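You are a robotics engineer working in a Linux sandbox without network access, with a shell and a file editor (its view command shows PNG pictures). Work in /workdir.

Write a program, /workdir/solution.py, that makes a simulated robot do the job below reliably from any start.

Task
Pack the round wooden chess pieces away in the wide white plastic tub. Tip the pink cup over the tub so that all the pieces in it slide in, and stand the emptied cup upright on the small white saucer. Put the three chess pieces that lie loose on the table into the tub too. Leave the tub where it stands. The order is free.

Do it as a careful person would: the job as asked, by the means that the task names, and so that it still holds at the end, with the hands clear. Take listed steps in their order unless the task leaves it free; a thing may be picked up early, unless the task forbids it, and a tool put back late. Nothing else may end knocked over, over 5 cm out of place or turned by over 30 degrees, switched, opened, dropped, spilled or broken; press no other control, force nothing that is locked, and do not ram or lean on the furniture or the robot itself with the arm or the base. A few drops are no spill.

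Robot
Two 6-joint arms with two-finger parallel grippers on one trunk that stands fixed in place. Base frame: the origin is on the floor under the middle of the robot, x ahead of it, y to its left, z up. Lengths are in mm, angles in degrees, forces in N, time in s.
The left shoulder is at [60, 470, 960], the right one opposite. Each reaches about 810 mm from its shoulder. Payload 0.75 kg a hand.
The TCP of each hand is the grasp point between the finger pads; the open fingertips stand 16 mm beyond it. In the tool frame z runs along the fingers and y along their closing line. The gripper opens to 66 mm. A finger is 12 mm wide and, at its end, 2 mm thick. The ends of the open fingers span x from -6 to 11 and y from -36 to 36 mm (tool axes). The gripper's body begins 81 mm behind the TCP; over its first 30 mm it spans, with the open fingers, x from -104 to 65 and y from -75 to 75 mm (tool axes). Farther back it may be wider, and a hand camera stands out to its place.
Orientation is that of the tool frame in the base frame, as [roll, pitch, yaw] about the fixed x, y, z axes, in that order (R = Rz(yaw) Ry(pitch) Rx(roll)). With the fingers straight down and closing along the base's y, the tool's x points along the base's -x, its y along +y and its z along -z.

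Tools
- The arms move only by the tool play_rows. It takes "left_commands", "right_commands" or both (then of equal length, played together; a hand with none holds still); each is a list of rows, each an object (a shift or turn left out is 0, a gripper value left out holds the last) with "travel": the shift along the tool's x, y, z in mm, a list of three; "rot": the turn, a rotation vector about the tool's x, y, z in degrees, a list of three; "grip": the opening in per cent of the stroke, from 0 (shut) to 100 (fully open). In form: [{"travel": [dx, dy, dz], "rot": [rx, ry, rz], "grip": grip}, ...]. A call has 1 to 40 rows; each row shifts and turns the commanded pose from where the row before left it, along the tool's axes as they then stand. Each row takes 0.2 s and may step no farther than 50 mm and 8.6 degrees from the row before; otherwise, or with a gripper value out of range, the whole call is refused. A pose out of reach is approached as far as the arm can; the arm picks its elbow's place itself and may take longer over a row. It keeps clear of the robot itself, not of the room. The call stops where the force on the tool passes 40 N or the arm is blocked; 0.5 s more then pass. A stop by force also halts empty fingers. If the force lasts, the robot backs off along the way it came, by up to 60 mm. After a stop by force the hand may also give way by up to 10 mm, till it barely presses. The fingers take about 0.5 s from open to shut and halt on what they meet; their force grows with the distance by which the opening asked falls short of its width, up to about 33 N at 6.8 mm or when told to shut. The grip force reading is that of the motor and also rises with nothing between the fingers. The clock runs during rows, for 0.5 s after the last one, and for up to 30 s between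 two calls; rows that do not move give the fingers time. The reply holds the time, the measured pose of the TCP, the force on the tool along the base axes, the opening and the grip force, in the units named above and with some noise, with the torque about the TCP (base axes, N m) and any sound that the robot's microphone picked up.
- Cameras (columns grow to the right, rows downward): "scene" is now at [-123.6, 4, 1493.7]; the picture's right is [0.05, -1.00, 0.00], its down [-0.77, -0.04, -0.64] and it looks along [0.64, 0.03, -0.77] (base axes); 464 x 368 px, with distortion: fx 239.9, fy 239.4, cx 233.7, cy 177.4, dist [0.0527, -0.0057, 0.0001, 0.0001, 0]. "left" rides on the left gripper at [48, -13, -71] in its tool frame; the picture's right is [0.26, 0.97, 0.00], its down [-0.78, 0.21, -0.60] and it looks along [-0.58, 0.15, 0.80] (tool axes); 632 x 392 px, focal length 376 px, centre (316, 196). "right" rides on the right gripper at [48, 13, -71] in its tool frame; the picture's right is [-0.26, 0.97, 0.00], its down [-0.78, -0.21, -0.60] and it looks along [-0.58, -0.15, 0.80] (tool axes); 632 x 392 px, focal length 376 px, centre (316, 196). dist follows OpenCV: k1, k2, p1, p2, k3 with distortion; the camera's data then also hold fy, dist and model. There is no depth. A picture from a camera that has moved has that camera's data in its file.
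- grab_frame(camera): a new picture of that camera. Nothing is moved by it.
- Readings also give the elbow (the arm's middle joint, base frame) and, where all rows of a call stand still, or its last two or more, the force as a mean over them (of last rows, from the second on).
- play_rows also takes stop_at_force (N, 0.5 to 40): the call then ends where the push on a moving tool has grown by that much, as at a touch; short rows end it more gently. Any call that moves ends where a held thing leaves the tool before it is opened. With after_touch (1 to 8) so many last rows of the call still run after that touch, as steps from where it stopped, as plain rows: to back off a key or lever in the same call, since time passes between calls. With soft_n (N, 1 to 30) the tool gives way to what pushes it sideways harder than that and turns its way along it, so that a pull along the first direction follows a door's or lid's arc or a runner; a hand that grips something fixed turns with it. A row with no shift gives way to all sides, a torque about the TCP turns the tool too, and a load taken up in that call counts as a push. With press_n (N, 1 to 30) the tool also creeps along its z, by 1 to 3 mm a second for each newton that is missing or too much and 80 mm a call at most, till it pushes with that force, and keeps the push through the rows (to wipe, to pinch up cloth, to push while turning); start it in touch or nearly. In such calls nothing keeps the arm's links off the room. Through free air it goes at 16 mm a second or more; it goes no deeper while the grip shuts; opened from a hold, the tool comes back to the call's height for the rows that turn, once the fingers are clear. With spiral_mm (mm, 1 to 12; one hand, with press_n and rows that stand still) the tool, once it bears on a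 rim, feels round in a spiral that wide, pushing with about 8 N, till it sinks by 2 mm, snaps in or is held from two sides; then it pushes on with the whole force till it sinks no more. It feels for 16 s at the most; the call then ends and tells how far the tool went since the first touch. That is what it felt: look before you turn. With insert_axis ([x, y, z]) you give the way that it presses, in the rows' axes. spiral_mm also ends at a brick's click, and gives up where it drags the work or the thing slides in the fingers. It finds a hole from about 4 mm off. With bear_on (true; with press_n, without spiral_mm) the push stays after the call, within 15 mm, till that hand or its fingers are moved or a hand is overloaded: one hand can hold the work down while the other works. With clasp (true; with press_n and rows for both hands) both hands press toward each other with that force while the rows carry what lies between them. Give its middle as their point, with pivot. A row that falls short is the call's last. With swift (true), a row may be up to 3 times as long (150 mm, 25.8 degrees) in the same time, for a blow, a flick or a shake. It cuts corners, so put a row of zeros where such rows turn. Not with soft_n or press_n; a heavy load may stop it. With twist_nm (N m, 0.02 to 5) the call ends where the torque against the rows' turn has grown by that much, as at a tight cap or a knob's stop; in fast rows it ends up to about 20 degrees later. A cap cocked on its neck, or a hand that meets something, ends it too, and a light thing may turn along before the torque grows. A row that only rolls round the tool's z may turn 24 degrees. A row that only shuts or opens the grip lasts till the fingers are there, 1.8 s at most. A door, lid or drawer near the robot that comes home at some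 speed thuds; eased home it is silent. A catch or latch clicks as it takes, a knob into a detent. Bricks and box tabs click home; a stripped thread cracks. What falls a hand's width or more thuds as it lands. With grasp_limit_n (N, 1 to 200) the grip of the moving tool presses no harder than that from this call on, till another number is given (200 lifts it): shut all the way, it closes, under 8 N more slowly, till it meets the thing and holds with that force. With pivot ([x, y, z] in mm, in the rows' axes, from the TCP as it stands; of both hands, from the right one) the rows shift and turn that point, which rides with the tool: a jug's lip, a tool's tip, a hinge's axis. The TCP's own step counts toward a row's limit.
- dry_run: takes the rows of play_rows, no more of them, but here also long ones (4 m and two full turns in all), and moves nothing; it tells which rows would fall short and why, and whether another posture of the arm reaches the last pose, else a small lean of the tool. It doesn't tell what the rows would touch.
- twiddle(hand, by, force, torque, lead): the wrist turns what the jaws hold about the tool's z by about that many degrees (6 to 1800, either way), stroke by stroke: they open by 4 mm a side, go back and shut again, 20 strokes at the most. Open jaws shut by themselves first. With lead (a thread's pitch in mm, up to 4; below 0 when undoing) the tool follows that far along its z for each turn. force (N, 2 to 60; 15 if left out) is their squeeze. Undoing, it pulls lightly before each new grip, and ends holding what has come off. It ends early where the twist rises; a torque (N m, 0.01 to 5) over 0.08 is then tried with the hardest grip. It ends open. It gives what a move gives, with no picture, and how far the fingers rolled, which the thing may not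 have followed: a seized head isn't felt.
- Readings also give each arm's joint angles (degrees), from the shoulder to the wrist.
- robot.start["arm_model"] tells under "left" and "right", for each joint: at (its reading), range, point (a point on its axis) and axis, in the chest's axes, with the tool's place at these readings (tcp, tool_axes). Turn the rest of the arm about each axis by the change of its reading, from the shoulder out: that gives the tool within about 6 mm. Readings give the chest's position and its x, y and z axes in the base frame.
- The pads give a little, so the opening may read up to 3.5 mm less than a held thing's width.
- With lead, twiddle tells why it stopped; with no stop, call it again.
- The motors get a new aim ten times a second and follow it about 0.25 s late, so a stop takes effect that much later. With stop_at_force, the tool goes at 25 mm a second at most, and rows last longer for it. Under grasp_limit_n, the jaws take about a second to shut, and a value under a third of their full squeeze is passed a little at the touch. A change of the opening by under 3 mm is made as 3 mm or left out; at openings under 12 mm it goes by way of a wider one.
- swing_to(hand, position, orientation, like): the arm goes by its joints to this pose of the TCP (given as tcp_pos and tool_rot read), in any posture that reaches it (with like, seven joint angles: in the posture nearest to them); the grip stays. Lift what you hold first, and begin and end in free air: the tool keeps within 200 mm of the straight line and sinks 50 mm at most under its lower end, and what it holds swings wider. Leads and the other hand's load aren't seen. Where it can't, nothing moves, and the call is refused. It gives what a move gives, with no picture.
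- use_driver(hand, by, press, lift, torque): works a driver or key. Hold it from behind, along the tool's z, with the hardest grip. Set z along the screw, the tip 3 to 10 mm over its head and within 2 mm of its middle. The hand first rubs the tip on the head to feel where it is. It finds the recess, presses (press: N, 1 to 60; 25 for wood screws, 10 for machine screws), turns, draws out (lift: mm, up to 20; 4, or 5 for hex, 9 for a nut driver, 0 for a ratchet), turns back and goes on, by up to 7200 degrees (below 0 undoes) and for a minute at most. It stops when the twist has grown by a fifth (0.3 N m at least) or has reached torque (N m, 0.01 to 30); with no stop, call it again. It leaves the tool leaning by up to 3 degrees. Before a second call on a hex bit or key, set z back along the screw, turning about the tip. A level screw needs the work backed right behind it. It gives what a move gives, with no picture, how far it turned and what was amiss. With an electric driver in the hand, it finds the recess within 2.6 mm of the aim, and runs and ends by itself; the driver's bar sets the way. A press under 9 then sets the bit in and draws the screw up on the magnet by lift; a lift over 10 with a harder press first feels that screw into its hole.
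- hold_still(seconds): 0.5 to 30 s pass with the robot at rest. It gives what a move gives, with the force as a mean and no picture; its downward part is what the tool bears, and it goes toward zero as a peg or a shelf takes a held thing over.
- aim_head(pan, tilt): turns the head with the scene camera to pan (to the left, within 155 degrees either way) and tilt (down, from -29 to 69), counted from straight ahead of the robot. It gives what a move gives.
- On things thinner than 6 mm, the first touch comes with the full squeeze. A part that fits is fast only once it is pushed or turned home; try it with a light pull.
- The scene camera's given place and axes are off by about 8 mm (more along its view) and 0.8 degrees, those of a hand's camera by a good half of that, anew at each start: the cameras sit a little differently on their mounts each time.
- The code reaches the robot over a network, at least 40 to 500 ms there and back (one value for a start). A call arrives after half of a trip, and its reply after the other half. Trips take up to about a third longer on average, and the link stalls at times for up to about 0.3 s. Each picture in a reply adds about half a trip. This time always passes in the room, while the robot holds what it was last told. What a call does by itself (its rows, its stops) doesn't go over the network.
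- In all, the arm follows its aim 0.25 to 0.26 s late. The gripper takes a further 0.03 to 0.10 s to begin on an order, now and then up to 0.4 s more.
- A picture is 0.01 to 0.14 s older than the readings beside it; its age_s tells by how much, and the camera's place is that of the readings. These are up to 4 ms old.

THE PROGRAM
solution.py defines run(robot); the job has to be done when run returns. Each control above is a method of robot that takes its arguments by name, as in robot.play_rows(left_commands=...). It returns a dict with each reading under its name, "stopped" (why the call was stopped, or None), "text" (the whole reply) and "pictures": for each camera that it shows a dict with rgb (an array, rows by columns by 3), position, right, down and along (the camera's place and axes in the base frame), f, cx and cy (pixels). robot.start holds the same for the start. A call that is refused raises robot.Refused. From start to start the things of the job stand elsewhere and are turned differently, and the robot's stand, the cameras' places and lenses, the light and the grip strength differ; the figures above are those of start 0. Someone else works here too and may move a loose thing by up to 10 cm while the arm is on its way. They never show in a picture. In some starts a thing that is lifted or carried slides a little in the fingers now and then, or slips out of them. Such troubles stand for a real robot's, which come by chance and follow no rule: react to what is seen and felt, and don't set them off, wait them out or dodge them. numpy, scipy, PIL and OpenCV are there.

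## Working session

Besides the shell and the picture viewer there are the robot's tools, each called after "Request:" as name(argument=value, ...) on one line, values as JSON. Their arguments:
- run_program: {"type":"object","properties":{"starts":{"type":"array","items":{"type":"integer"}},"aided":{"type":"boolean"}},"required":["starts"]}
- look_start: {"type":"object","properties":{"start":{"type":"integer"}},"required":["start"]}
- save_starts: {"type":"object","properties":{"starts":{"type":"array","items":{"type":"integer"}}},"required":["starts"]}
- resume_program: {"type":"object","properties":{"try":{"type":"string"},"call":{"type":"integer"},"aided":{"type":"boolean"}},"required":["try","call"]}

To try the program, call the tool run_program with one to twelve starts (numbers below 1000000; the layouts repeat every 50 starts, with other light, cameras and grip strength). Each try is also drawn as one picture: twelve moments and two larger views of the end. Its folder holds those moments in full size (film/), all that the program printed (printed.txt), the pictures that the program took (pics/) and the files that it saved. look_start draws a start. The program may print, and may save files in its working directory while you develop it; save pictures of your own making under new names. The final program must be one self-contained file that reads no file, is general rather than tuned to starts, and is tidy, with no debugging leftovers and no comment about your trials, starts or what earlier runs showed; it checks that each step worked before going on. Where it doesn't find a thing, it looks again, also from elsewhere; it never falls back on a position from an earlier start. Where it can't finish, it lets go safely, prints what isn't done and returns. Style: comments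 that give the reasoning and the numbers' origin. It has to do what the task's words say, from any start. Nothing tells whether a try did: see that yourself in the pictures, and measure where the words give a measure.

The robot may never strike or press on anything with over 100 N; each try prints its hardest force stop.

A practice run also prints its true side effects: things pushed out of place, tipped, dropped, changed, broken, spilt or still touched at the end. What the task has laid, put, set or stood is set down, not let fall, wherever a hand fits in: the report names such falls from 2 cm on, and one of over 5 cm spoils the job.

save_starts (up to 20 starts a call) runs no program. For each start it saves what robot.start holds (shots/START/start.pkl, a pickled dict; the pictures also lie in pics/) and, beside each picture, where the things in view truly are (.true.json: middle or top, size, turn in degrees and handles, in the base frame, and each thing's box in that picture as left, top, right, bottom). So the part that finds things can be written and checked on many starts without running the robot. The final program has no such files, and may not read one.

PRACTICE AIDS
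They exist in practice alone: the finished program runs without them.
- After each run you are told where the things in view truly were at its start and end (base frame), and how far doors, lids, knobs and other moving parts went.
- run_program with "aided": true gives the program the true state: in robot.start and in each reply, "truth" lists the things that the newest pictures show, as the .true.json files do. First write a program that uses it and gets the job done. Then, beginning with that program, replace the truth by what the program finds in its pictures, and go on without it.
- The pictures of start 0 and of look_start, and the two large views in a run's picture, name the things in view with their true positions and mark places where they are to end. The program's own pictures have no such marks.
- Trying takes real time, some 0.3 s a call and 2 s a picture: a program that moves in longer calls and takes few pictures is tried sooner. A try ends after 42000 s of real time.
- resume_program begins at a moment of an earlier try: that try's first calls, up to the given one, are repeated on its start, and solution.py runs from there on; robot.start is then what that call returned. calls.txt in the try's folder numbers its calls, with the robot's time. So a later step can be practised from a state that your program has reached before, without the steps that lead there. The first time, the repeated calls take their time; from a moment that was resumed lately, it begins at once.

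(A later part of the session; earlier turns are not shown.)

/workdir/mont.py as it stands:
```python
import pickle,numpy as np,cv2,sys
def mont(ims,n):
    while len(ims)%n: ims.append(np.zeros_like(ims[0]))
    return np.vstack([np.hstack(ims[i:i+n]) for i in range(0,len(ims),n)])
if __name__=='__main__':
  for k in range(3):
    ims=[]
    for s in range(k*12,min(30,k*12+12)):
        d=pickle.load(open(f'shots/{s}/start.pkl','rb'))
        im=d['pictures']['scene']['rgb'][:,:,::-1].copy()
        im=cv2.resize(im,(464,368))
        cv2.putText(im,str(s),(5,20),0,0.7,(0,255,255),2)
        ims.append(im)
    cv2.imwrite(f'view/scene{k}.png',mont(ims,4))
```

View /workdir/view/scene0.png

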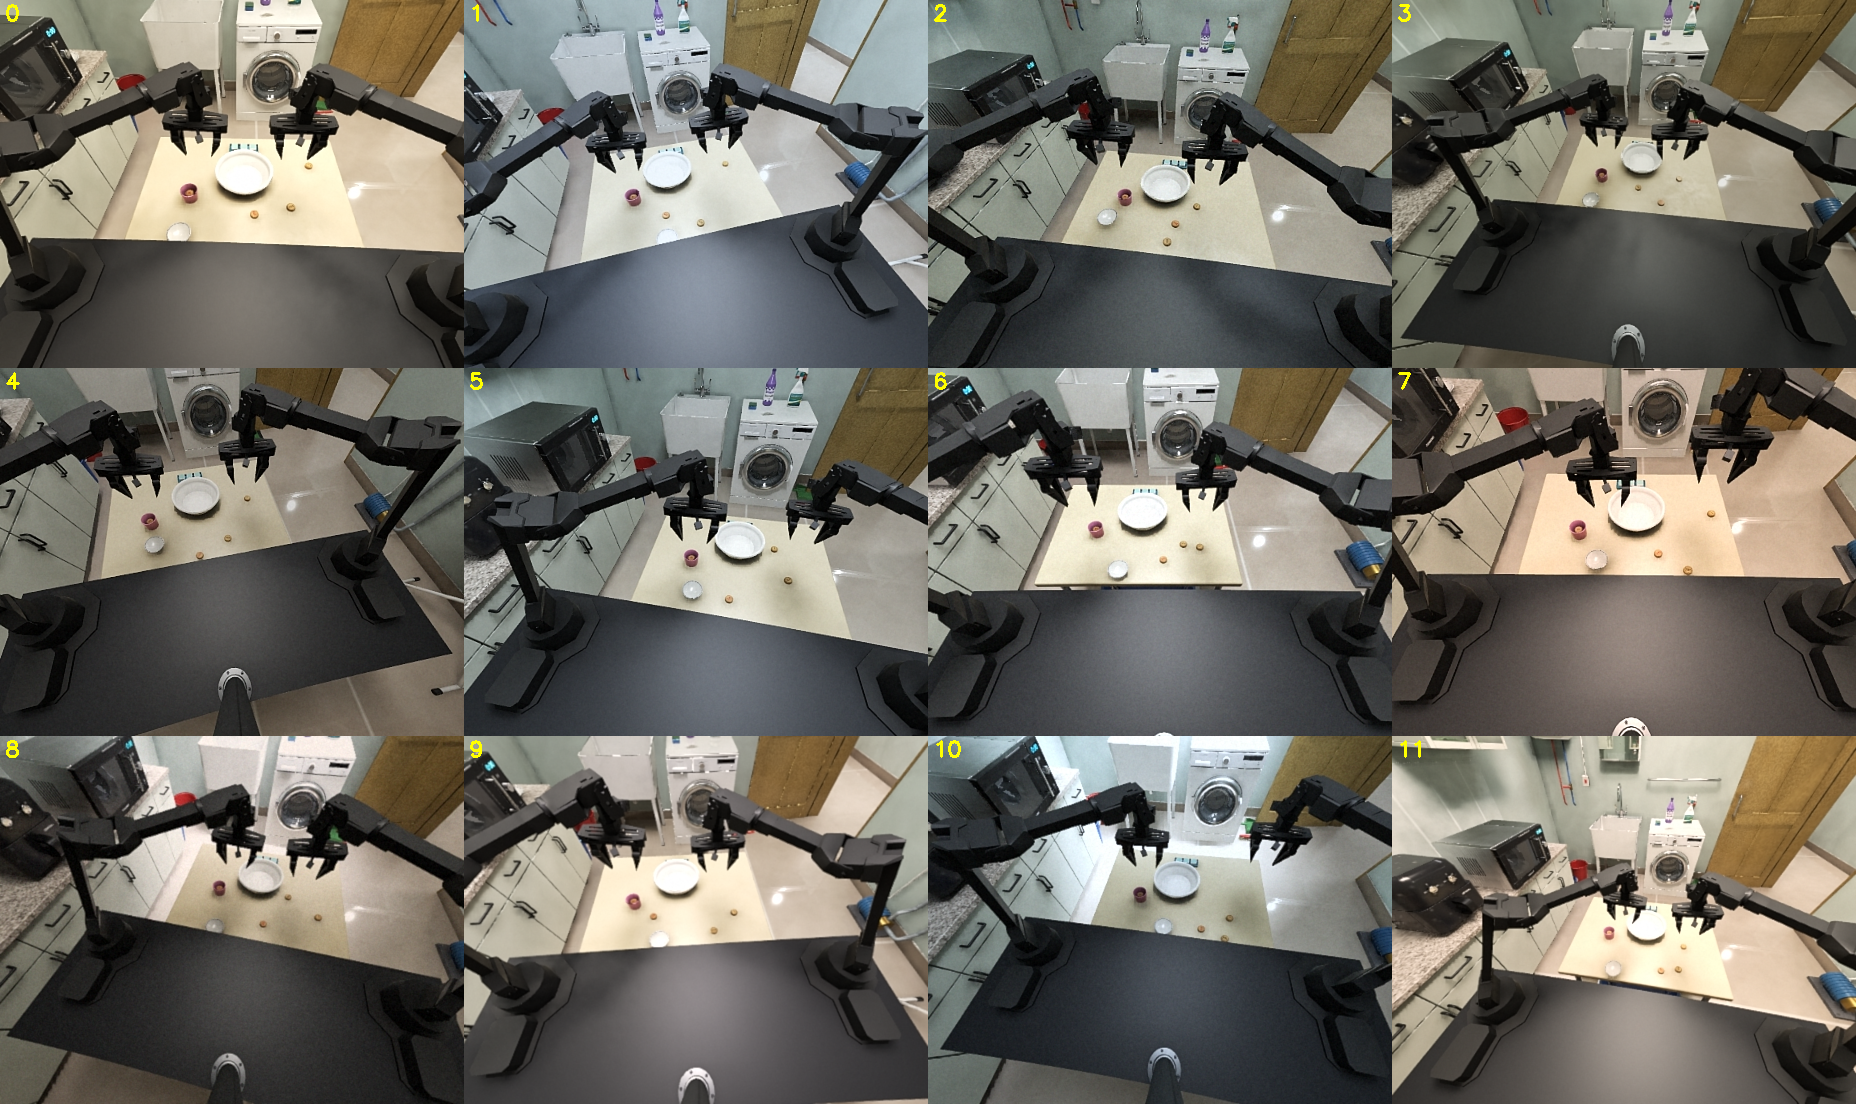

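View /workdir/view/scene1.png

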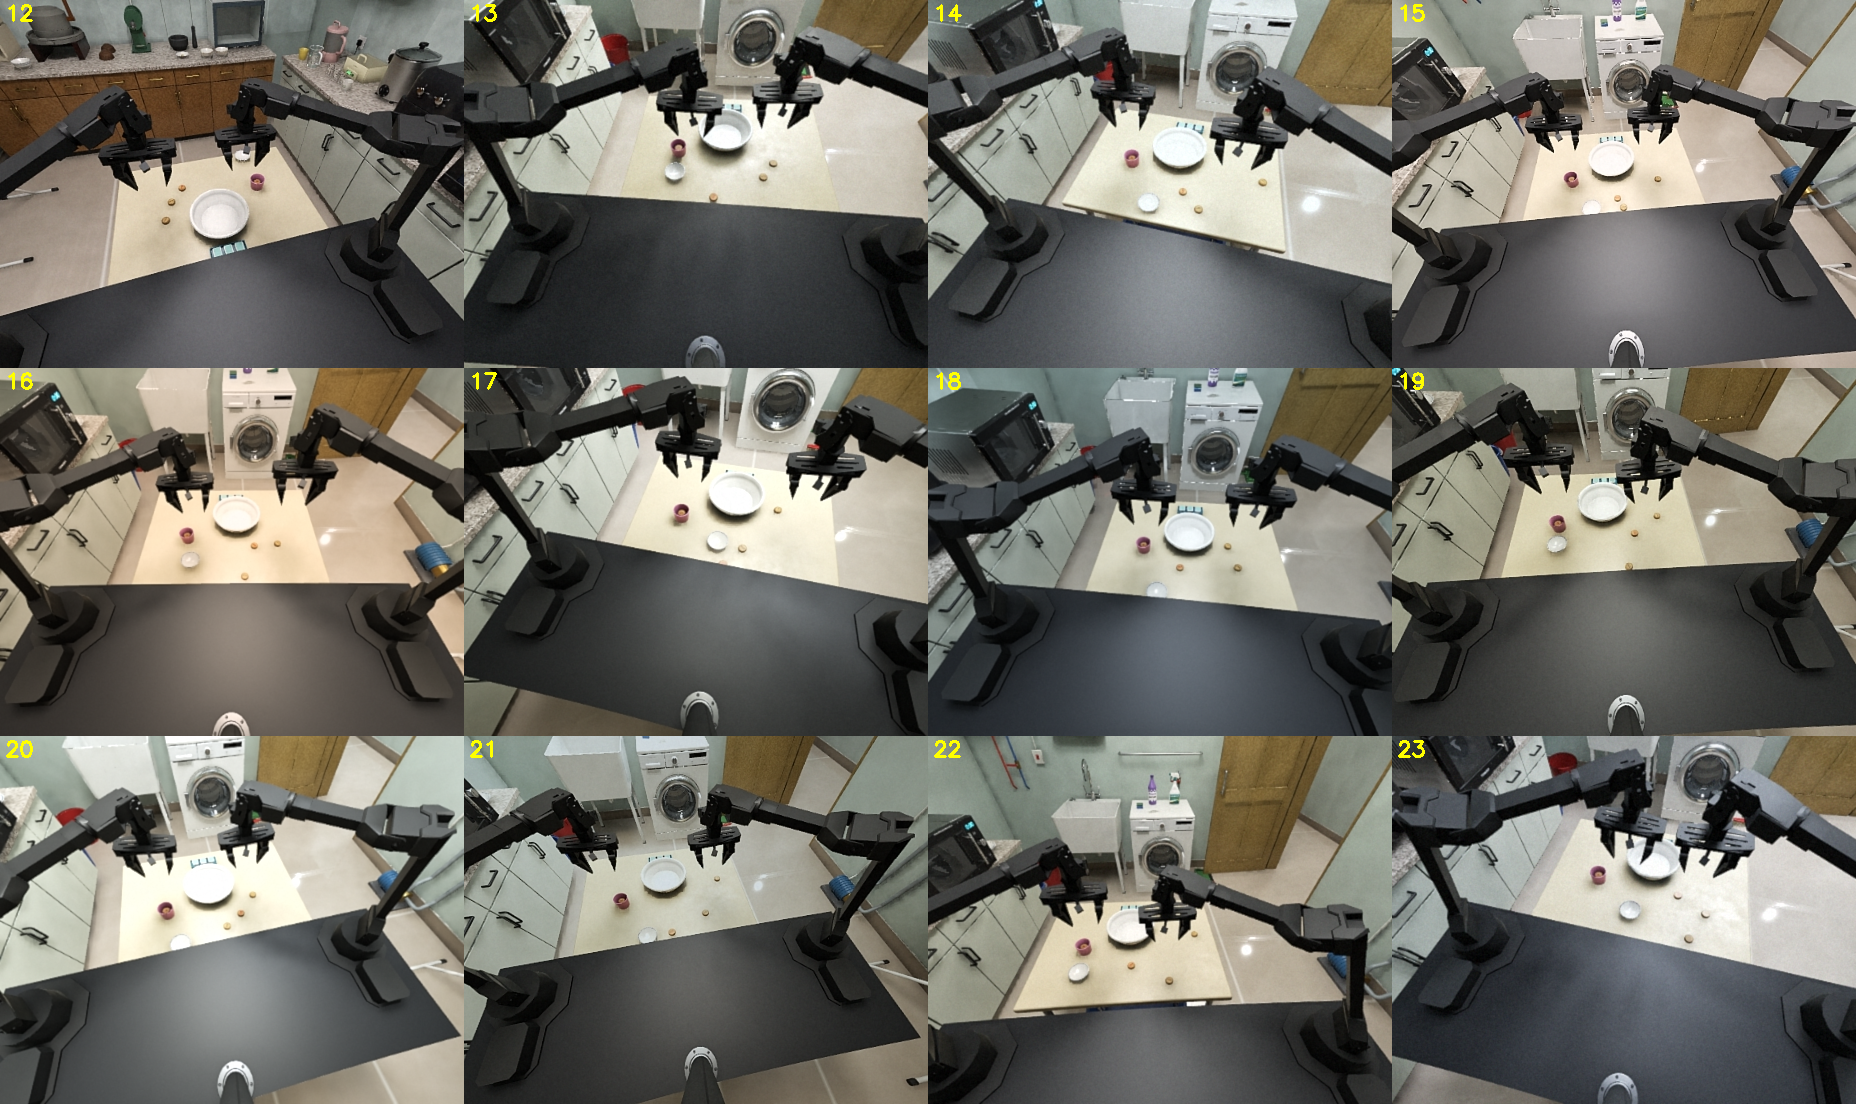

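```bash
cd /workdir; python3 - <<'E'
import pickle,numpy as np,cv2
from mont import mont
for k,ss in enumerate([[1,2,3,8,10,12],[20,23,9,16,21,25]]):
    ims=[]
    for s in ss:
        d=pickle.load(open(f'shots/{s}/start.pkl','rb'))
        for c in ['left','right']:
            im=d['pictures'][c]['rgb'][:,:,::-1].copy()
            cv2.putText(im,str(s)+c,(5,20),0,0.7,(0,255,255),2)
            ims.append(im)
    cv2.imwrite(f'view/hand{k}.png',mont(ims,3))
E
```

```text
(no output)
```

View /workdir/view/hand0.png

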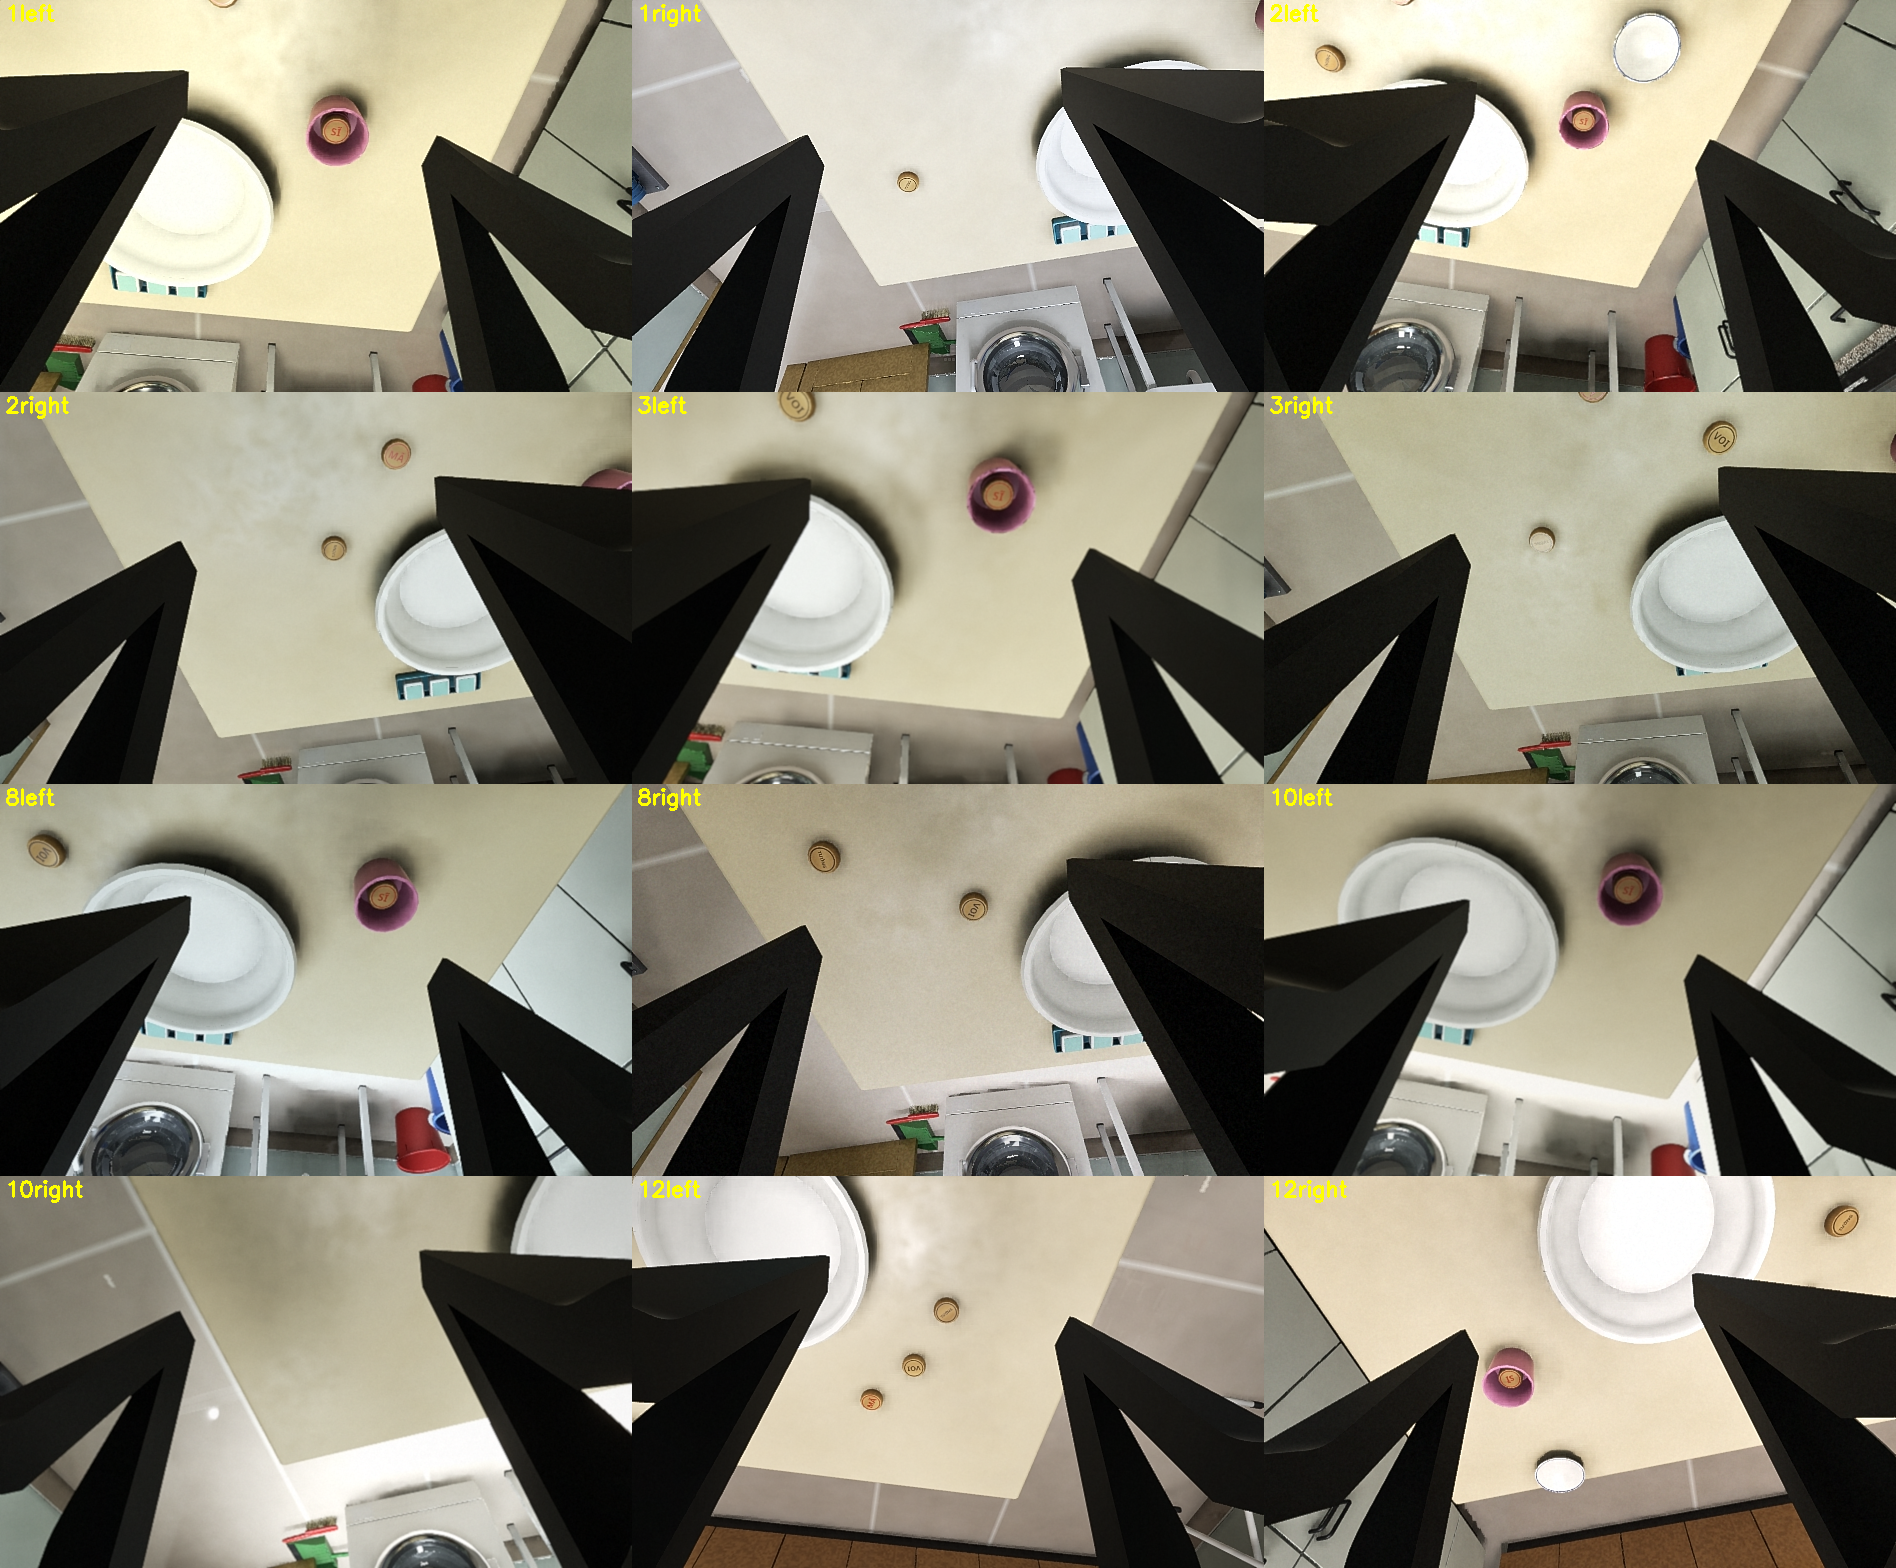

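```bash
cd /workdir; cat > base.py <<'E'
import numpy as np, pickle, time, cv2
from scipy.spatial.transform import Rotation as Rot
def rpy(v): return Rot.from_euler('xyz',v,degrees=True).as_matrix()
def rv(v): return Rot.from_rotvec(v,degrees=True).as_matrix()
def logR(R): return Rot.from_matrix(R).as_rotvec(degrees=True)
DOWN=np.diag([-1.,1,-1])
def aim(head,tilt,roll=0):
    return rv([0,0,head])@rv([0,-tilt,0])@DOWN@rv([0,0,roll])
class B:
    def __init__(s,robot):
        s.r=robot; s.last=robot.start; s.log=[('start',None,robot.start)]
        s.cmd={h:s.pose(h) for h in ('left','right')}
    def pose(s,h): return np.array(s.last[h+'_tcp_pos'],float),rpy(s.last[h+'_tool_rot'])
    def call(s,name,**k):
        t=time.time()
        o=getattr(s.r,name)(**k)
        s.log.append((name,k,o))
        if 'left_tcp_pos' in o: s.last=o
        s.dt=time.time()-t
        return o
    def rows(s,h,p,R,grip=None,step=30,turn=6,hold=0,start=None):
        p0,R0=start or s.cmd[h]; p=np.array(p,float)
        w=logR(R0.T@R); n=int(max(1,np.ceil(np.linalg.norm(p-p0)/step),np.ceil(np.linalg.norm(w)/turn)))
        rows=[]
        for i in range(n):
            Ri=R0@rv(w*i/n)
            r={'travel':(Ri.T@(p-p0)/n).tolist(),'rot':(w/n).tolist()}
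            if grip is not None: r['grip']=grip
            rows.append(r)
        return rows+[{'travel':[0,0,0]}]*hold
    def go(s,h,p,R,grip=None,step=30,turn=6,hold=0,**k):
        rows=s.rows(h,p,R,grip,step,turn,hold)
        for i in range(0,len(rows),40):
            o=s.call('play_rows',**{h+'_commands':rows[i:i+40]},**k)
        s.cmd[h]=(np.array(p,float),R)
        q,Q=s.pose(h)
        print(len(s.log)-1,h,'cmd',np.round(p,1),'err',np.round(q-p,1),'rot',np.round(logR(Q@R.T),1),'F',o[h+'_wrist_force'],'w',o[h+'_gripper_width'],o[h+'_finger_force'],o['stopped'],list(o.get('pictures',{})),'t',o['clock'],round(s.dt,1))
        return o
    def save(s): pickle.dump(s.log,open('log.pkl','wb'))
    def thing(s,n):
        for e in s.log[::-1]:
            for t in e[2].get('truth',[]):
                if n in t['name']: return np.array(t['centre'])
E
cat > exp1.py <<'E'
def run(robot):
    b=B(robot)
    try:
        print(robot.start['truth'])
        cup=b.thing('cup'); dish=b.thing('dish'); tub=b.thing('basin')
        h='left'
        p,R=b.cmd[h]
        o=b.go(h,p+[0,30,0],R); print(o['text'])
        o=b.go(h,p+[0,30,0],R)
        o=b.call('grab_frame',camera='left'); print(o['text'],list(o),b.dt)
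        b.go(h,cup+[-60,0,200],aim(0,0))
        b.go(h,cup+[-40,0,100],aim(0,0))
        b.go(h,cup+[-20,0,70],aim(0,0))
        b.go(h,cup+[-40,30,90],aim(-38,30))
        b.go(h,cup+[-50,40,40],aim(-38,45))
        b.go(h,cup+[-60,45,140],aim(-38,45))
        b.go(h,cup+[-60,45,140],aim(-38,45,-90))
        b.go(h,cup+[-60,45,140],aim(-38,45,-170))
        b.go(h,cup+[-40,30,70],aim(-38,45,-170))
        b.go(h,cup+[-60,45,140],aim(-38,45,-170))
        b.go(h,cup+[-60,45,140],aim(-38,0,-90))
        b.go(h,dish+[0,0,140],aim(0,-20))
        b.go(h,dish+[-10,0,70],aim(0,0))
        b.go(h,dish+[0,0,160],aim(-30,0))
        b.go(h,tub+[-100,100,200],aim(-45,0))
        o=b.call('dry_run',left_commands=b.rows(h,tub+[100,-100,0],aim(-45,0),step=100)); print(o)
        o=b.call('hold_still',seconds=1); print(o['text'],b.dt)
    finally: b.save()
E
cat base.py exp1.py > solution.py
```

```text
(no output)
```

Request:
run_program(starts=[0], aided=true)

```text
start 0: the program ran to its end; ended at 30 s after 20 calls; force stops 0; side effects: none; picture: runs/003_start0/film.png
truly, at the start (base frame, mm): plastic cup middle [400.0, 200.0, 755.0], turned 90.0 degrees; coconut basin middle [498.0, -2.0, 760.0], turned -107.0 degrees; red adviser chess piece middle [400.0, 200.0, 755.0], turned 90.0 degrees; red elephant chess piece middle [400.0, 200.0, 741.0], turned 90.0 degrees; dipping dish middle [243.0, 213.0, 741.0], turned 34.0 degrees; black general chess piece middle [573.0, -273.0, 737.0], turned 49.0 degrees; black elephant chess piece middle [364.0, -176.0, 737.0], turned -63.0 degrees; red horse chess piece middle [330.0, -42.0, 737.0], turned -158.0 degrees; folding table middle [450.0, 0.0, 365.0], turned 90.0 degrees
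truly, at the end (base frame, mm): plastic cup middle [400.0, 200.0, 755.0], turned 90.0 degrees; coconut basin middle [498.0, -2.0, 760.0], turned -107.0 degrees; red adviser chess piece middle [400.0, 200.0, 755.0], turned 90.0 degrees; red elephant chess piece middle [400.0, 200.0, 741.0], turned 90.0 degrees; dipping dish middle [243.0, 213.0, 741.0], turned 34.0 degrees; black general chess piece middle [573.0, -273.0, 737.0], turned 49.0 degrees; black elephant chess piece middle [364.0, -176.0, 737.0], turned -63.0 degrees; red horse chess piece middle [330.0, -42.0, 737.0], turned -158.0 degrees; folding table middle [450.0, 0.0, 365.0], turned 90.0 degrees
243. 213. 901.] err [60.  22.5 49.7] rot [-50.7   4.   94.2] F [8.2, -9.7, -4.6] w 66.1 0.0 None [] t 26.0 2.7
18 left cmd [398.  98. 960.] err [-29.5 324.9  -7.1] rot [-51.5   4.7  94.7] F [-9.2, -3.8, -2.3] w 66.1 0.1 None [] t 28.0 3.9
{'stopped': None, 'text': 'every row is in reach', 'every row is in reach': '', 'truth': [{'name': 'plastic cup', 'centre': [400.0, 200.0, 755.0], 'size': [64.0, 64.0, 50.0], 'yaw': 90.0, 'tilt': 0, 'foot_top_z': [730.0, 780.0]}, {'name': 'coconut basin', 'centre': [498.0, -2.0, 760.0], 'size': [213.0, 213.0, 61.0], 'yaw': -107.0, 'tilt': 0, 'foot_top_z': [730.0, 791.0]}, {'name': 'red adviser chess piece', 'centre': [400.0, 200.0, 755.0], 'size': [32.0, 30.0, 14.0], 'yaw': 90.0, 'tilt': 0, 'foot_top_z': [748.0, 762.0]}, {'name': 'red elephant chess piece', 'centre': [400.0, 200.0, 741.0], 'size': [32.0, 30.0, 14.0], 'yaw': 90.0, 'tilt': 0, 'foot_top_z': [734.0, 748.0]}, {'name': 'dipping dish', 'centre': [243.0, 213.0, 741.0], 'size': [80.0, 80.0, 22.0], 'yaw': 34.0, 'tilt': 0, 'foot_top_z': [730.0, 752.0]}, {'name': 'black general chess piece', 'centre': [573.0, -273.0, 737.0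], 'size': [32.0, 30.0, 14.0], 'yaw': 49.0, 'tilt': 0, 'foot_top_z': [730.0, 744.0]}, {'name': 'black elephant chess piece', 'centre': [364.0, -176.0, 737.0], 'size': [32.0, 30.0, 14.0], 'yaw': -63.0, 'tilt': 0, 'foot_top_z': [730.0, 744.0]}, {'name': 'red horse chess piece', 'centre': [330.0, -42.0, 737.0], 'size': [32.0, 30.0, 14.0], 'yaw': -158.0, 'tilt': 0, 'foot_top_z': [730.0, 744.0]}, {'name': 'folding table', 'centre': [450.0, 0.0, 365.0], 'size': [800.0, 600.0, 730.0], 'yaw': 90.0, 'tilt': 0, 'foot_top_z': [0.0, 730.0]}], 'pictures': {}}
clock: 29.6
left_tcp_pos: [369.4, 424.1, 953.5]
left_tool_rot: [-134.8, -7.6, -127.6]
left_wrist_force: [-9.4, -5.6, -1.5]
left_mean force: [-9.03, -4.91, -1.64]
left_moment: [0.09, -0.1, 0.34]
left_gripper_width: 66.1
left_finger_force: 0.1
left_joint angles: [-14.8, -17.0, 0.0, 141.8, 59.2, 46.1, 1.0]
left_elbow: [29.9, 462.0, 1263.9]
right_tcp_pos: [330.4, -127.7, 1047.1]
right_tool_rot: [-179.5, -0.1, -179.9]
right_wrist_force: [-0.2, 0.2, 0.0]
right_mean force: [0.64, 0.62, 0.03]
right_moment: [-0.01, 0.06, 0.04]
right_gripper_width: 66.1
right_finger_force: 0.1
right_joint angles: [51.8, 15.6, 0.0, 71.7, -0.1, 93.1, 51.6]
right_elbow: [145.0, -362.0, 1233.1]
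chest position: [0.0, 0.1, 959.9]
chest axes: [[1.0, 0.0, 0.0], [0.0, 1.0, 0.0], [0.0, 0.0, 1.0]]
head pan, tilt: [2.7, 50.2] 2.6905953884124756
```

```bash
cd /workdir; ls -R runs/003_start0 | head -60; cat runs/003_start0/calls.txt | cut -c1-200; grep -v "^\[{" runs/003_start0/printed.txt | cut -c1-260 | head -90
```

```text
runs/003_start0:
calls.txt
film
film.png
log.pkl
pics
printed.txt
solution.py

runs/003_start0/film:
00_0s.png
01_0s.png
02_6s.png
03_6s.png
04_14s.png
05_14s.png
06_20s.png
07_20s.png
08_26s.png
09_26s.png
10_30s.png
11_30s.png

runs/003_start0/pics:
000_left.json
000_left.png
000_right.json
000_right.png
000_scene.json
000_scene.png
003_left.json
003_left.png
1 0.9 s play_rows
2 1.7 s play_rows
3 1.8 s grab_frame
4 3.2 s play_rows
5 4.5 s play_rows
6 5.6 s play_rows
7 8.0 s play_rows
8 9.1 s play_rows
9 10.5 s play_rows
10 14.2 s play_rows
11 17.7 s play_rows
12 18.9 s play_rows
13 20.2 s play_rows
14 21.2 s play_rows
15 23.4 s play_rows
16 24.4 s play_rows
17 26.0 s play_rows
18 28.0 s play_rows
19 28.0 s dry_run
20 29.6 s hold_still
1 left cmd [ 333.9  148.3 1046.7] err [ 1.8 -3.1 -7.3] rot [0.9 1.  0.1] F [12.2, -15.2, 4.9] w 66.1 0.0 None [] t 0.9 1.9
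clock: 0.9
left_tcp_pos: [335.7, 145.2, 1039.4]
left_tool_rot: [178.6, -1.4, -180.0]
left_wrist_force: [12.2, -15.2, 4.9]
left_moment: [0.31, 0.19, 0.03]
left_gripper_width: 66.1
left_finger_force: 0.0
left_joint angles: [49.6, 14.5, 0.0, 74.8, 0.1, 92.7, 49.5]
left_elbow: [146.0, 369.0, 1234.8]
right_tcp_pos: [330.4, -127.9, 1047.1]
right_tool_rot: [-179.5, -0.3, -179.9]
right_wrist_force: [2.4, 1.8, 1.3]
right_moment: [-0.17, 0.26, 0.03]
right_gripper_width: 66.1
right_finger_force: 0.1
right_joint angles: [51.7, 15.7, 0.0, 71.7, -0.1, 93.3, 51.6]
right_elbow: [146.1, -361.1, 1233.0]
left joints allow a turn about the tool's z of: [220.0, -120.0]
chest position: [0.0, 0.1, 959.9]
chest axes: [[1.0, 0.0, 0.0], [0.0, 1.0, 0.0], [0.0, 0.0, 1.0]]
head pan, tilt: [2.7, 50.2]
2 left cmd [ 333.9  148.3 1046.7] err [ 1.9 -2.7 -7.8] rot [0.9 1.  0.1] F [12.5, -14.3, 5.2] w 66.1 0.2 None [] t 1.7 1.2
taken ['stopped', 'text', 'taken', 'truth', 'pictures'] 0.6268556118011475
4 left cmd [340. 200. 955.] err [-0.4 -1.5 -4.3] rot [0.8 1.  0.2] F [12.0, -11.6, -0.2] w 66.1 0.1 None [] t 3.2 2.6
5 left cmd [360. 200. 855.] err [ 2.1 -3.9  7.9] rot [-0.6 -0.4  0.2] F [1.6, -3.0, 6.4] w 66.1 0.0 None [] t 4.5 2.5
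6 left cmd [380. 200. 825.] err [-1.9 -2.2  4.4] rot [-0.3 -0.1  0.2] F [-7.7, 5.3, 3.6] w 66.1 0.0 None [] t 5.6 1.9
7 left cmd [360. 230. 845.] err [-0.6 -0.7 -5.6] rot [0.6 0.7 0.2] F [8.9, -8.5, -6.3] w 66.1 0.0 None [] t 8.0 4.4
8 left cmd [350. 240. 795.] err [ 3.4 -3.8  7.6] rot [-0.5 -0.5  0.2] F [1.6, -2.3, 6.1] w 66.1 0.1 None [] t 9.1 2.2
9 left cmd [340. 245. 895.] err [-1.1  2.3 -7. ] rot [0.4 0.8 0.3] F [-0.4, -0.7, -10.1] w 66.1 0.1 None [] t 10.5 2.5
10 left cmd [340. 245. 895.] err [-1.6  0.7 -4.8] rot [0.4 0.7 0.1] F [4.3, -3.5, -7.6] w 66.1 0.2 None [] t 14.2 6.6
11 left cmd [340. 245. 895.] err [-2.1 -0.7 -4.1] rot [0.1 0.7 0.1] F [4.3, -4.7, -4.8] w 66.1 0.1 None [] t 17.7 5.9
12 left cmd [360. 230. 825.] err [-2.5 -0.1  5.1] rot [-0.3 -0.  -0.1] F [-6.0, 6.0, 6.5] w 66.1 0.0 None [] t 18.9 2.0
13 left cmd [340. 245. 895.] err [ 0.1  0.9 -2.3] rot [ 0.   0.2 -0. ] F [9.1, -8.4, -8.2] w 66.1 0.0 None [] t 20.2 2.3
14 left cmd [340. 245. 895.] err [-4.8  1.3 -6. ] rot [-44.2 -10.4  71.7] F [-0.8, 0.1, -10.3] w 66.1 0.0 None [] t 21.2 2.1
15 left cmd [243. 213. 881.] err [ 92.1 -17.7  33.3] rot [-39.6  -6.1  99.2] F [-5.7, 3.2, 3.7] w 66.1 0.0 None [] t 23.4 3.4
16 left cmd [233. 213. 811.] err [113.6 -25.5  86.1] rot [-51.5   4.3  93.7] F [-7.5, 8.9, 1.4] w 66.1 0.1 None [] t 24.4 1.6
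17 left cmd [243. 213. 901.] err [60.  22.5 49.7] rot [-50.7   4.   94.2] F [8.2, -9.7, -4.6] w 66.1 0.0 None [] t 26.0 2.7
18 left cmd [398.  98. 960.] err [-29.5 324.9  -7.1] rot [-51.5   4.7  94.7] F [-9.2, -3.8, -2.3] w 66.1 0.1 None [] t 28.0 3.9
{'stopped': None, 'text': 'every row is in reach', 'every row is in reach': '', 'truth': [{'name': 'plastic cup', 'centre': [400.0, 200.0, 755.0], 'size': [64.0, 64.0, 50.0], 'yaw': 90.0, 'tilt': 0, 'foot_top_z': [730.0, 780.0]}, {'name': 'coconut basin', 'cen
clock: 29.6
left_tcp_pos: [369.4, 424.1, 953.5]
left_tool_rot: [-134.8, -7.6, -127.6]
left_wrist_force: [-9.4, -5.6, -1.5]
left_mean force: [-9.03, -4.91, -1.64]
left_moment: [0.09, -0.1, 0.34]
left_gripper_width: 66.1
left_finger_force: 0.1
left_joint angles: [-14.8, -17.0, 0.0, 141.8, 59.2, 46.1, 1.0]
left_elbow: [29.9, 462.0, 1263.9]
right_tcp_pos: [330.4, -127.7, 1047.1]
right_tool_rot: [-179.5, -0.1, -179.9]
right_wrist_force: [-0.2, 0.2, 0.0]
right_mean force: [0.64, 0.62, 0.03]
right_moment: [-0.01, 0.06, 0.04]
right_gripper_width: 66.1
right_finger_force: 0.1
right_joint angles: [51.8, 15.6, 0.0, 71.7, -0.1, 93.1, 51.6]
right_elbow: [145.0, -362.0, 1233.1]
chest position: [0.0, 0.1, 959.9]
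chest axes: [[1.0, 0.0, 0.0], [0.0, 1.0, 0.0], [0.0, 0.0, 1.0]]
head pan, tilt: [2.7, 50.2] 2.6905953884124756
```

View /workdir/runs/003_start0/film.png

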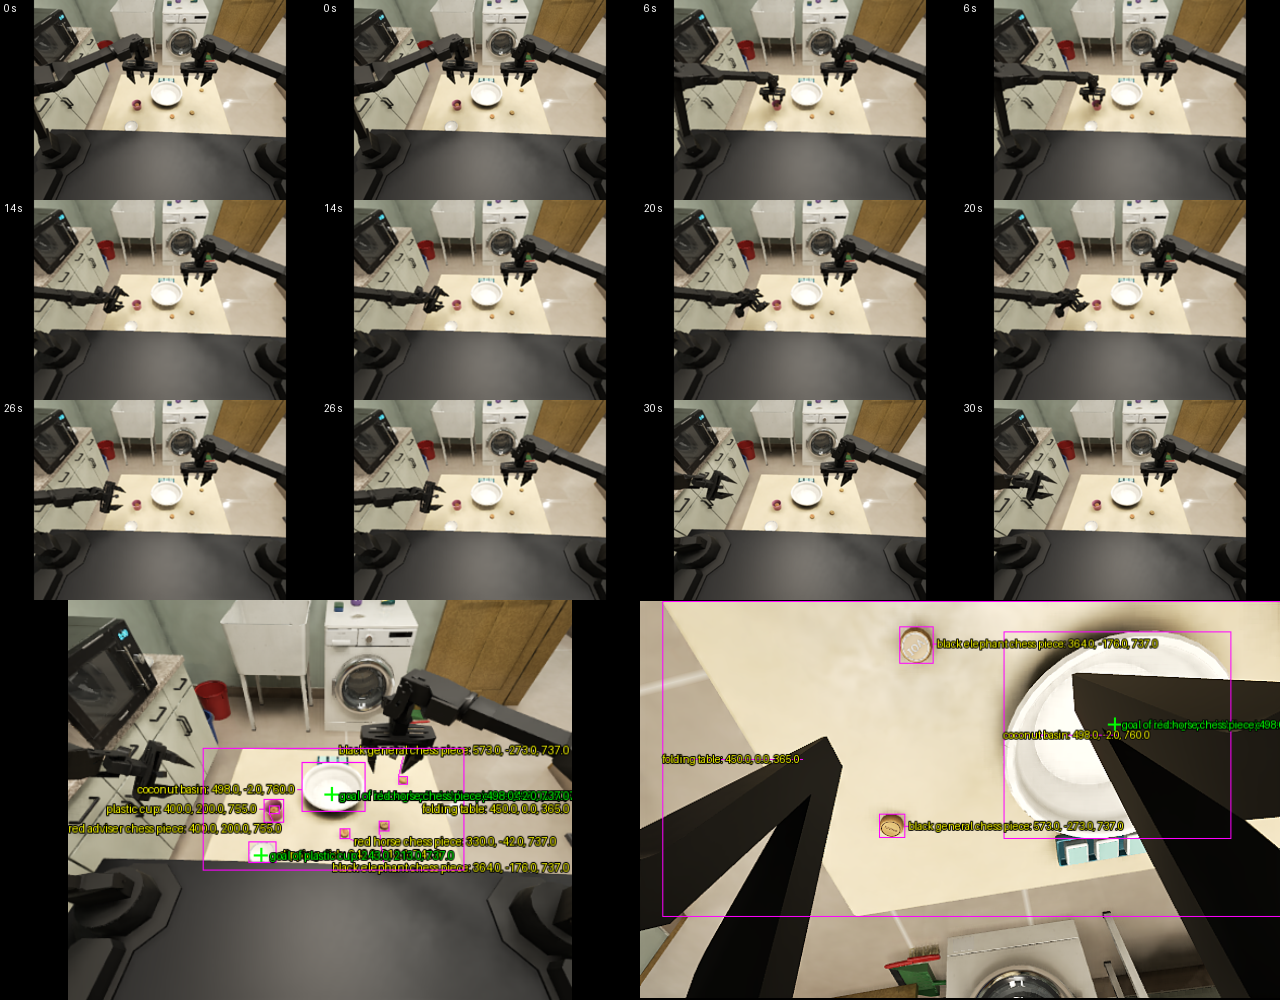

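```bash
cd /workdir; python3 - <<'E'
import pickle
L=pickle.load(open('runs/003_start0/log.pkl','rb'))
for i in [9,10,11,13,14,15]:
    print(i,len(L[i][1].get('left_commands',[])),'\n'.join(l for l in L[i][2]['text'].split('\n') if not l.startswith(('right','chest','head'))))
    print(list(L[i][2]))
print({k:v for k,v in L[3][2]['pictures']['left'].items() if k!='rgb'})
E
```

```text
9 4 clock: 10.5
left_tcp_pos: [338.9, 247.3, 888.0]
left_tool_rot: [-179.8, 44.1, 142.4]
left_wrist_force: [-0.4, -0.7, -10.1]
left_moment: [-0.14, -0.27, -0.03]
left_gripper_width: 66.1
left_finger_force: 0.1
left_joint angles: [39.0, -5.7, 0.0, 146.8, 8.7, -5.1, -7.7]
left_elbow: [82.7, 452.1, 1264.2]
left joints allow a turn about the tool's z of: [170.0, -190.0]
['stopped', 'text', 'clock', 'left_tcp_pos', 'left_tool_rot', 'left_wrist_force', 'left_moment', 'left_gripper_width', 'left_finger_force', 'left_joint angles', 'left_elbow', 'right_tcp_pos', 'right_tool_rot', 'right_wrist_force', 'right_moment', 'right_gripper_width', 'right_finger_force', 'right_joint angles', 'right_elbow', "left joints allow a turn about the tool's z of", 'chest position', 'chest axes', 'head pan, tilt', 'truth', 'pictures']
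10 15 clock: 14.2
left_tcp_pos: [338.4, 245.7, 890.2]
left_tool_rot: [-135.8, -0.1, -127.9]
left_wrist_force: [4.3, -3.5, -7.6]
left_moment: [0.12, 0.11, -0.05]
left_gripper_width: 66.1
left_finger_force: 0.2
left_joint angles: [39.4, -6.1, 0.0, 146.5, 11.1, -4.7, 80.0]
left_elbow: [81.0, 453.1, 1265.0]
left joints allow a turn about the tool's z of: [260.0, -100.0]
['stopped', 'text', 'clock', 'left_tcp_pos', 'left_tool_rot', 'left_wrist_force', 'left_moment', 'left_gripper_width', 'left_finger_force', 'left_joint angles', 'left_elbow', 'right_tcp_pos', 'right_tool_rot', 'right_wrist_force', 'right_moment', 'right_gripper_width', 'right_finger_force', 'right_joint angles', 'right_elbow', "left joints allow a turn about the tool's z of", 'chest position', 'chest axes', 'head pan, tilt', 'truth', 'pictures']
11 14 clock: 17.7
left_tcp_pos: [337.9, 244.3, 890.9]
left_tool_rot: [-170.8, -43.6, -51.5]
left_wrist_force: [4.3, -4.7, -4.8]
left_moment: [0.17, 0.32, -0.03]
left_gripper_width: 66.1
left_finger_force: 0.1
left_joint angles: [39.6, -6.2, 0.0, 146.5, 11.3, -4.8, 160.1]
left_elbow: [81.0, 453.1, 1265.0]
left joints allow a turn about the tool's z of: [340.0, -20.0]
['stopped', 'text', 'clock', 'left_tcp_pos', 'left_tool_rot', 'left_wrist_force', 'left_moment', 'left_gripper_width', 'left_finger_force', 'left_joint angles', 'left_elbow', 'right_tcp_pos', 'right_tool_rot', 'right_wrist_force', 'right_moment', 'right_gripper_width', 'right_finger_force', 'right_joint angles', 'right_elbow', "left joints allow a turn about the tool's z of", 'chest position', 'chest axes', 'head pan, tilt', 'truth', 'pictures']
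13 3 clock: 20.2
left_tcp_pos: [340.1, 245.9, 892.7]
left_tool_rot: [-170.3, -44.0, -51.9]
left_wrist_force: [9.1, -8.4, -8.2]
left_moment: [-0.19, -0.32, 0.04]
left_gripper_width: 66.1
left_finger_force: 0.0
left_joint angles: [39.1, -6.4, 0.0, 146.6, 9.1, -5.1, 161.7]
left_elbow: [80.0, 454.2, 1265.2]
left joints allow a turn about the tool's z of: [340.0, -20.0]
['stopped', 'text', 'clock', 'left_tcp_pos', 'left_tool_rot', 'left_wrist_force', 'left_moment', 'left_gripper_width', 'left_finger_force', 'left_joint angles', 'left_elbow', 'right_tcp_pos', 'right_tool_rot', 'right_wrist_force', 'right_moment', 'right_gripper_width', 'right_finger_force', 'right_joint angles', 'right_elbow', "left joints allow a turn about the tool's z of", 'chest position', 'chest axes', 'head pan, tilt', 'truth', 'pictures']
14 15 clock: 21.2
left_tcp_pos: [335.2, 246.3, 889.0]
left_tool_rot: [-168.0, -40.9, -57.1]
left_wrist_force: [-0.8, 0.1, -10.3]
left_moment: [-0.22, -0.25, 0.03]
left_gripper_width: 66.1
left_finger_force: 0.0
left_joint angles: [39.2, -6.4, 0.0, 146.0, 2.1, -2.0, 164.4]
left_elbow: [80.0, 454.2, 1265.2]
left hand out of reach, approached as far as the arm can: row 2 (row 2: joint 6 at its end (1 is at the shoulder); short by 1.0 mm and 5.0 degrees)
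left joints allow a turn about the tool's z of: [360.0, -40.0]
['stopped', 'text', 'clock', 'left_tcp_pos', 'left_tool_rot', 'left_wrist_force', 'left_moment', 'left_gripper_width', 'left_finger_force', 'left_joint angles', 'left_elbow', 'left hand out of reach, approached as far as the arm can', 'right_tcp_pos', 'right_tool_rot', 'right_wrist_force', 'right_moment', 'right_gripper_width', 'right_finger_force', 'right_joint angles', 'right_elbow', "left joints allow a turn about the tool's z of", 'chest position', 'chest axes', 'head pan, tilt', 'truth', 'pictures']
15 10 clock: 23.4
left_tcp_pos: [335.1, 195.3, 914.3]
left_tool_rot: [-146.4, -40.2, -94.7]
left_wrist_force: [-5.7, 3.2, 3.7]
left_moment: [0.45, 0.07, 0.06]
left_gripper_width: 66.1
left_finger_force: 0.0
left_joint angles: [42.4, -4.8, 0.0, 142.7, -31.7, -9.6, 173.9]
left_elbow: [85.1, 446.9, 1264.3]
left hand out of reach, approached as far as the arm can: row 6 (row 6: joint 6 at its end (1 is at the shoulder); short by 10.0 mm and 6.0 degrees)
left joints allow a turn about the tool's z of: [350.0, 0.0]
['stopped', 'text', 'clock', 'left_tcp_pos', 'left_tool_rot', 'left_wrist_force', 'left_moment', 'left_gripper_width', 'left_finger_force', 'left_joint angles', 'left_elbow', 'left hand out of reach, approached as far as the arm can', 'right_tcp_pos', 'right_tool_rot', 'right_wrist_force', 'right_moment', 'right_gripper_width', 'right_finger_force', 'right_joint angles', 'right_elbow', "left joints allow a turn about the tool's z of", 'chest position', 'chest axes', 'head pan, tilt', 'truth', 'pictures']
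{'position': array([ 289.8,  130.9, 1110.8]), 'right': array([-0.2531,  0.9669,  0.0311]), 'down': array([0.7895, 0.1879, 0.5843]), 'along': array([ 0.5592,  0.1724, -0.8109]), 'f': 375.8, 'cx': 316.0, 'cy': 196.0, 'age_s': 0.114}
```

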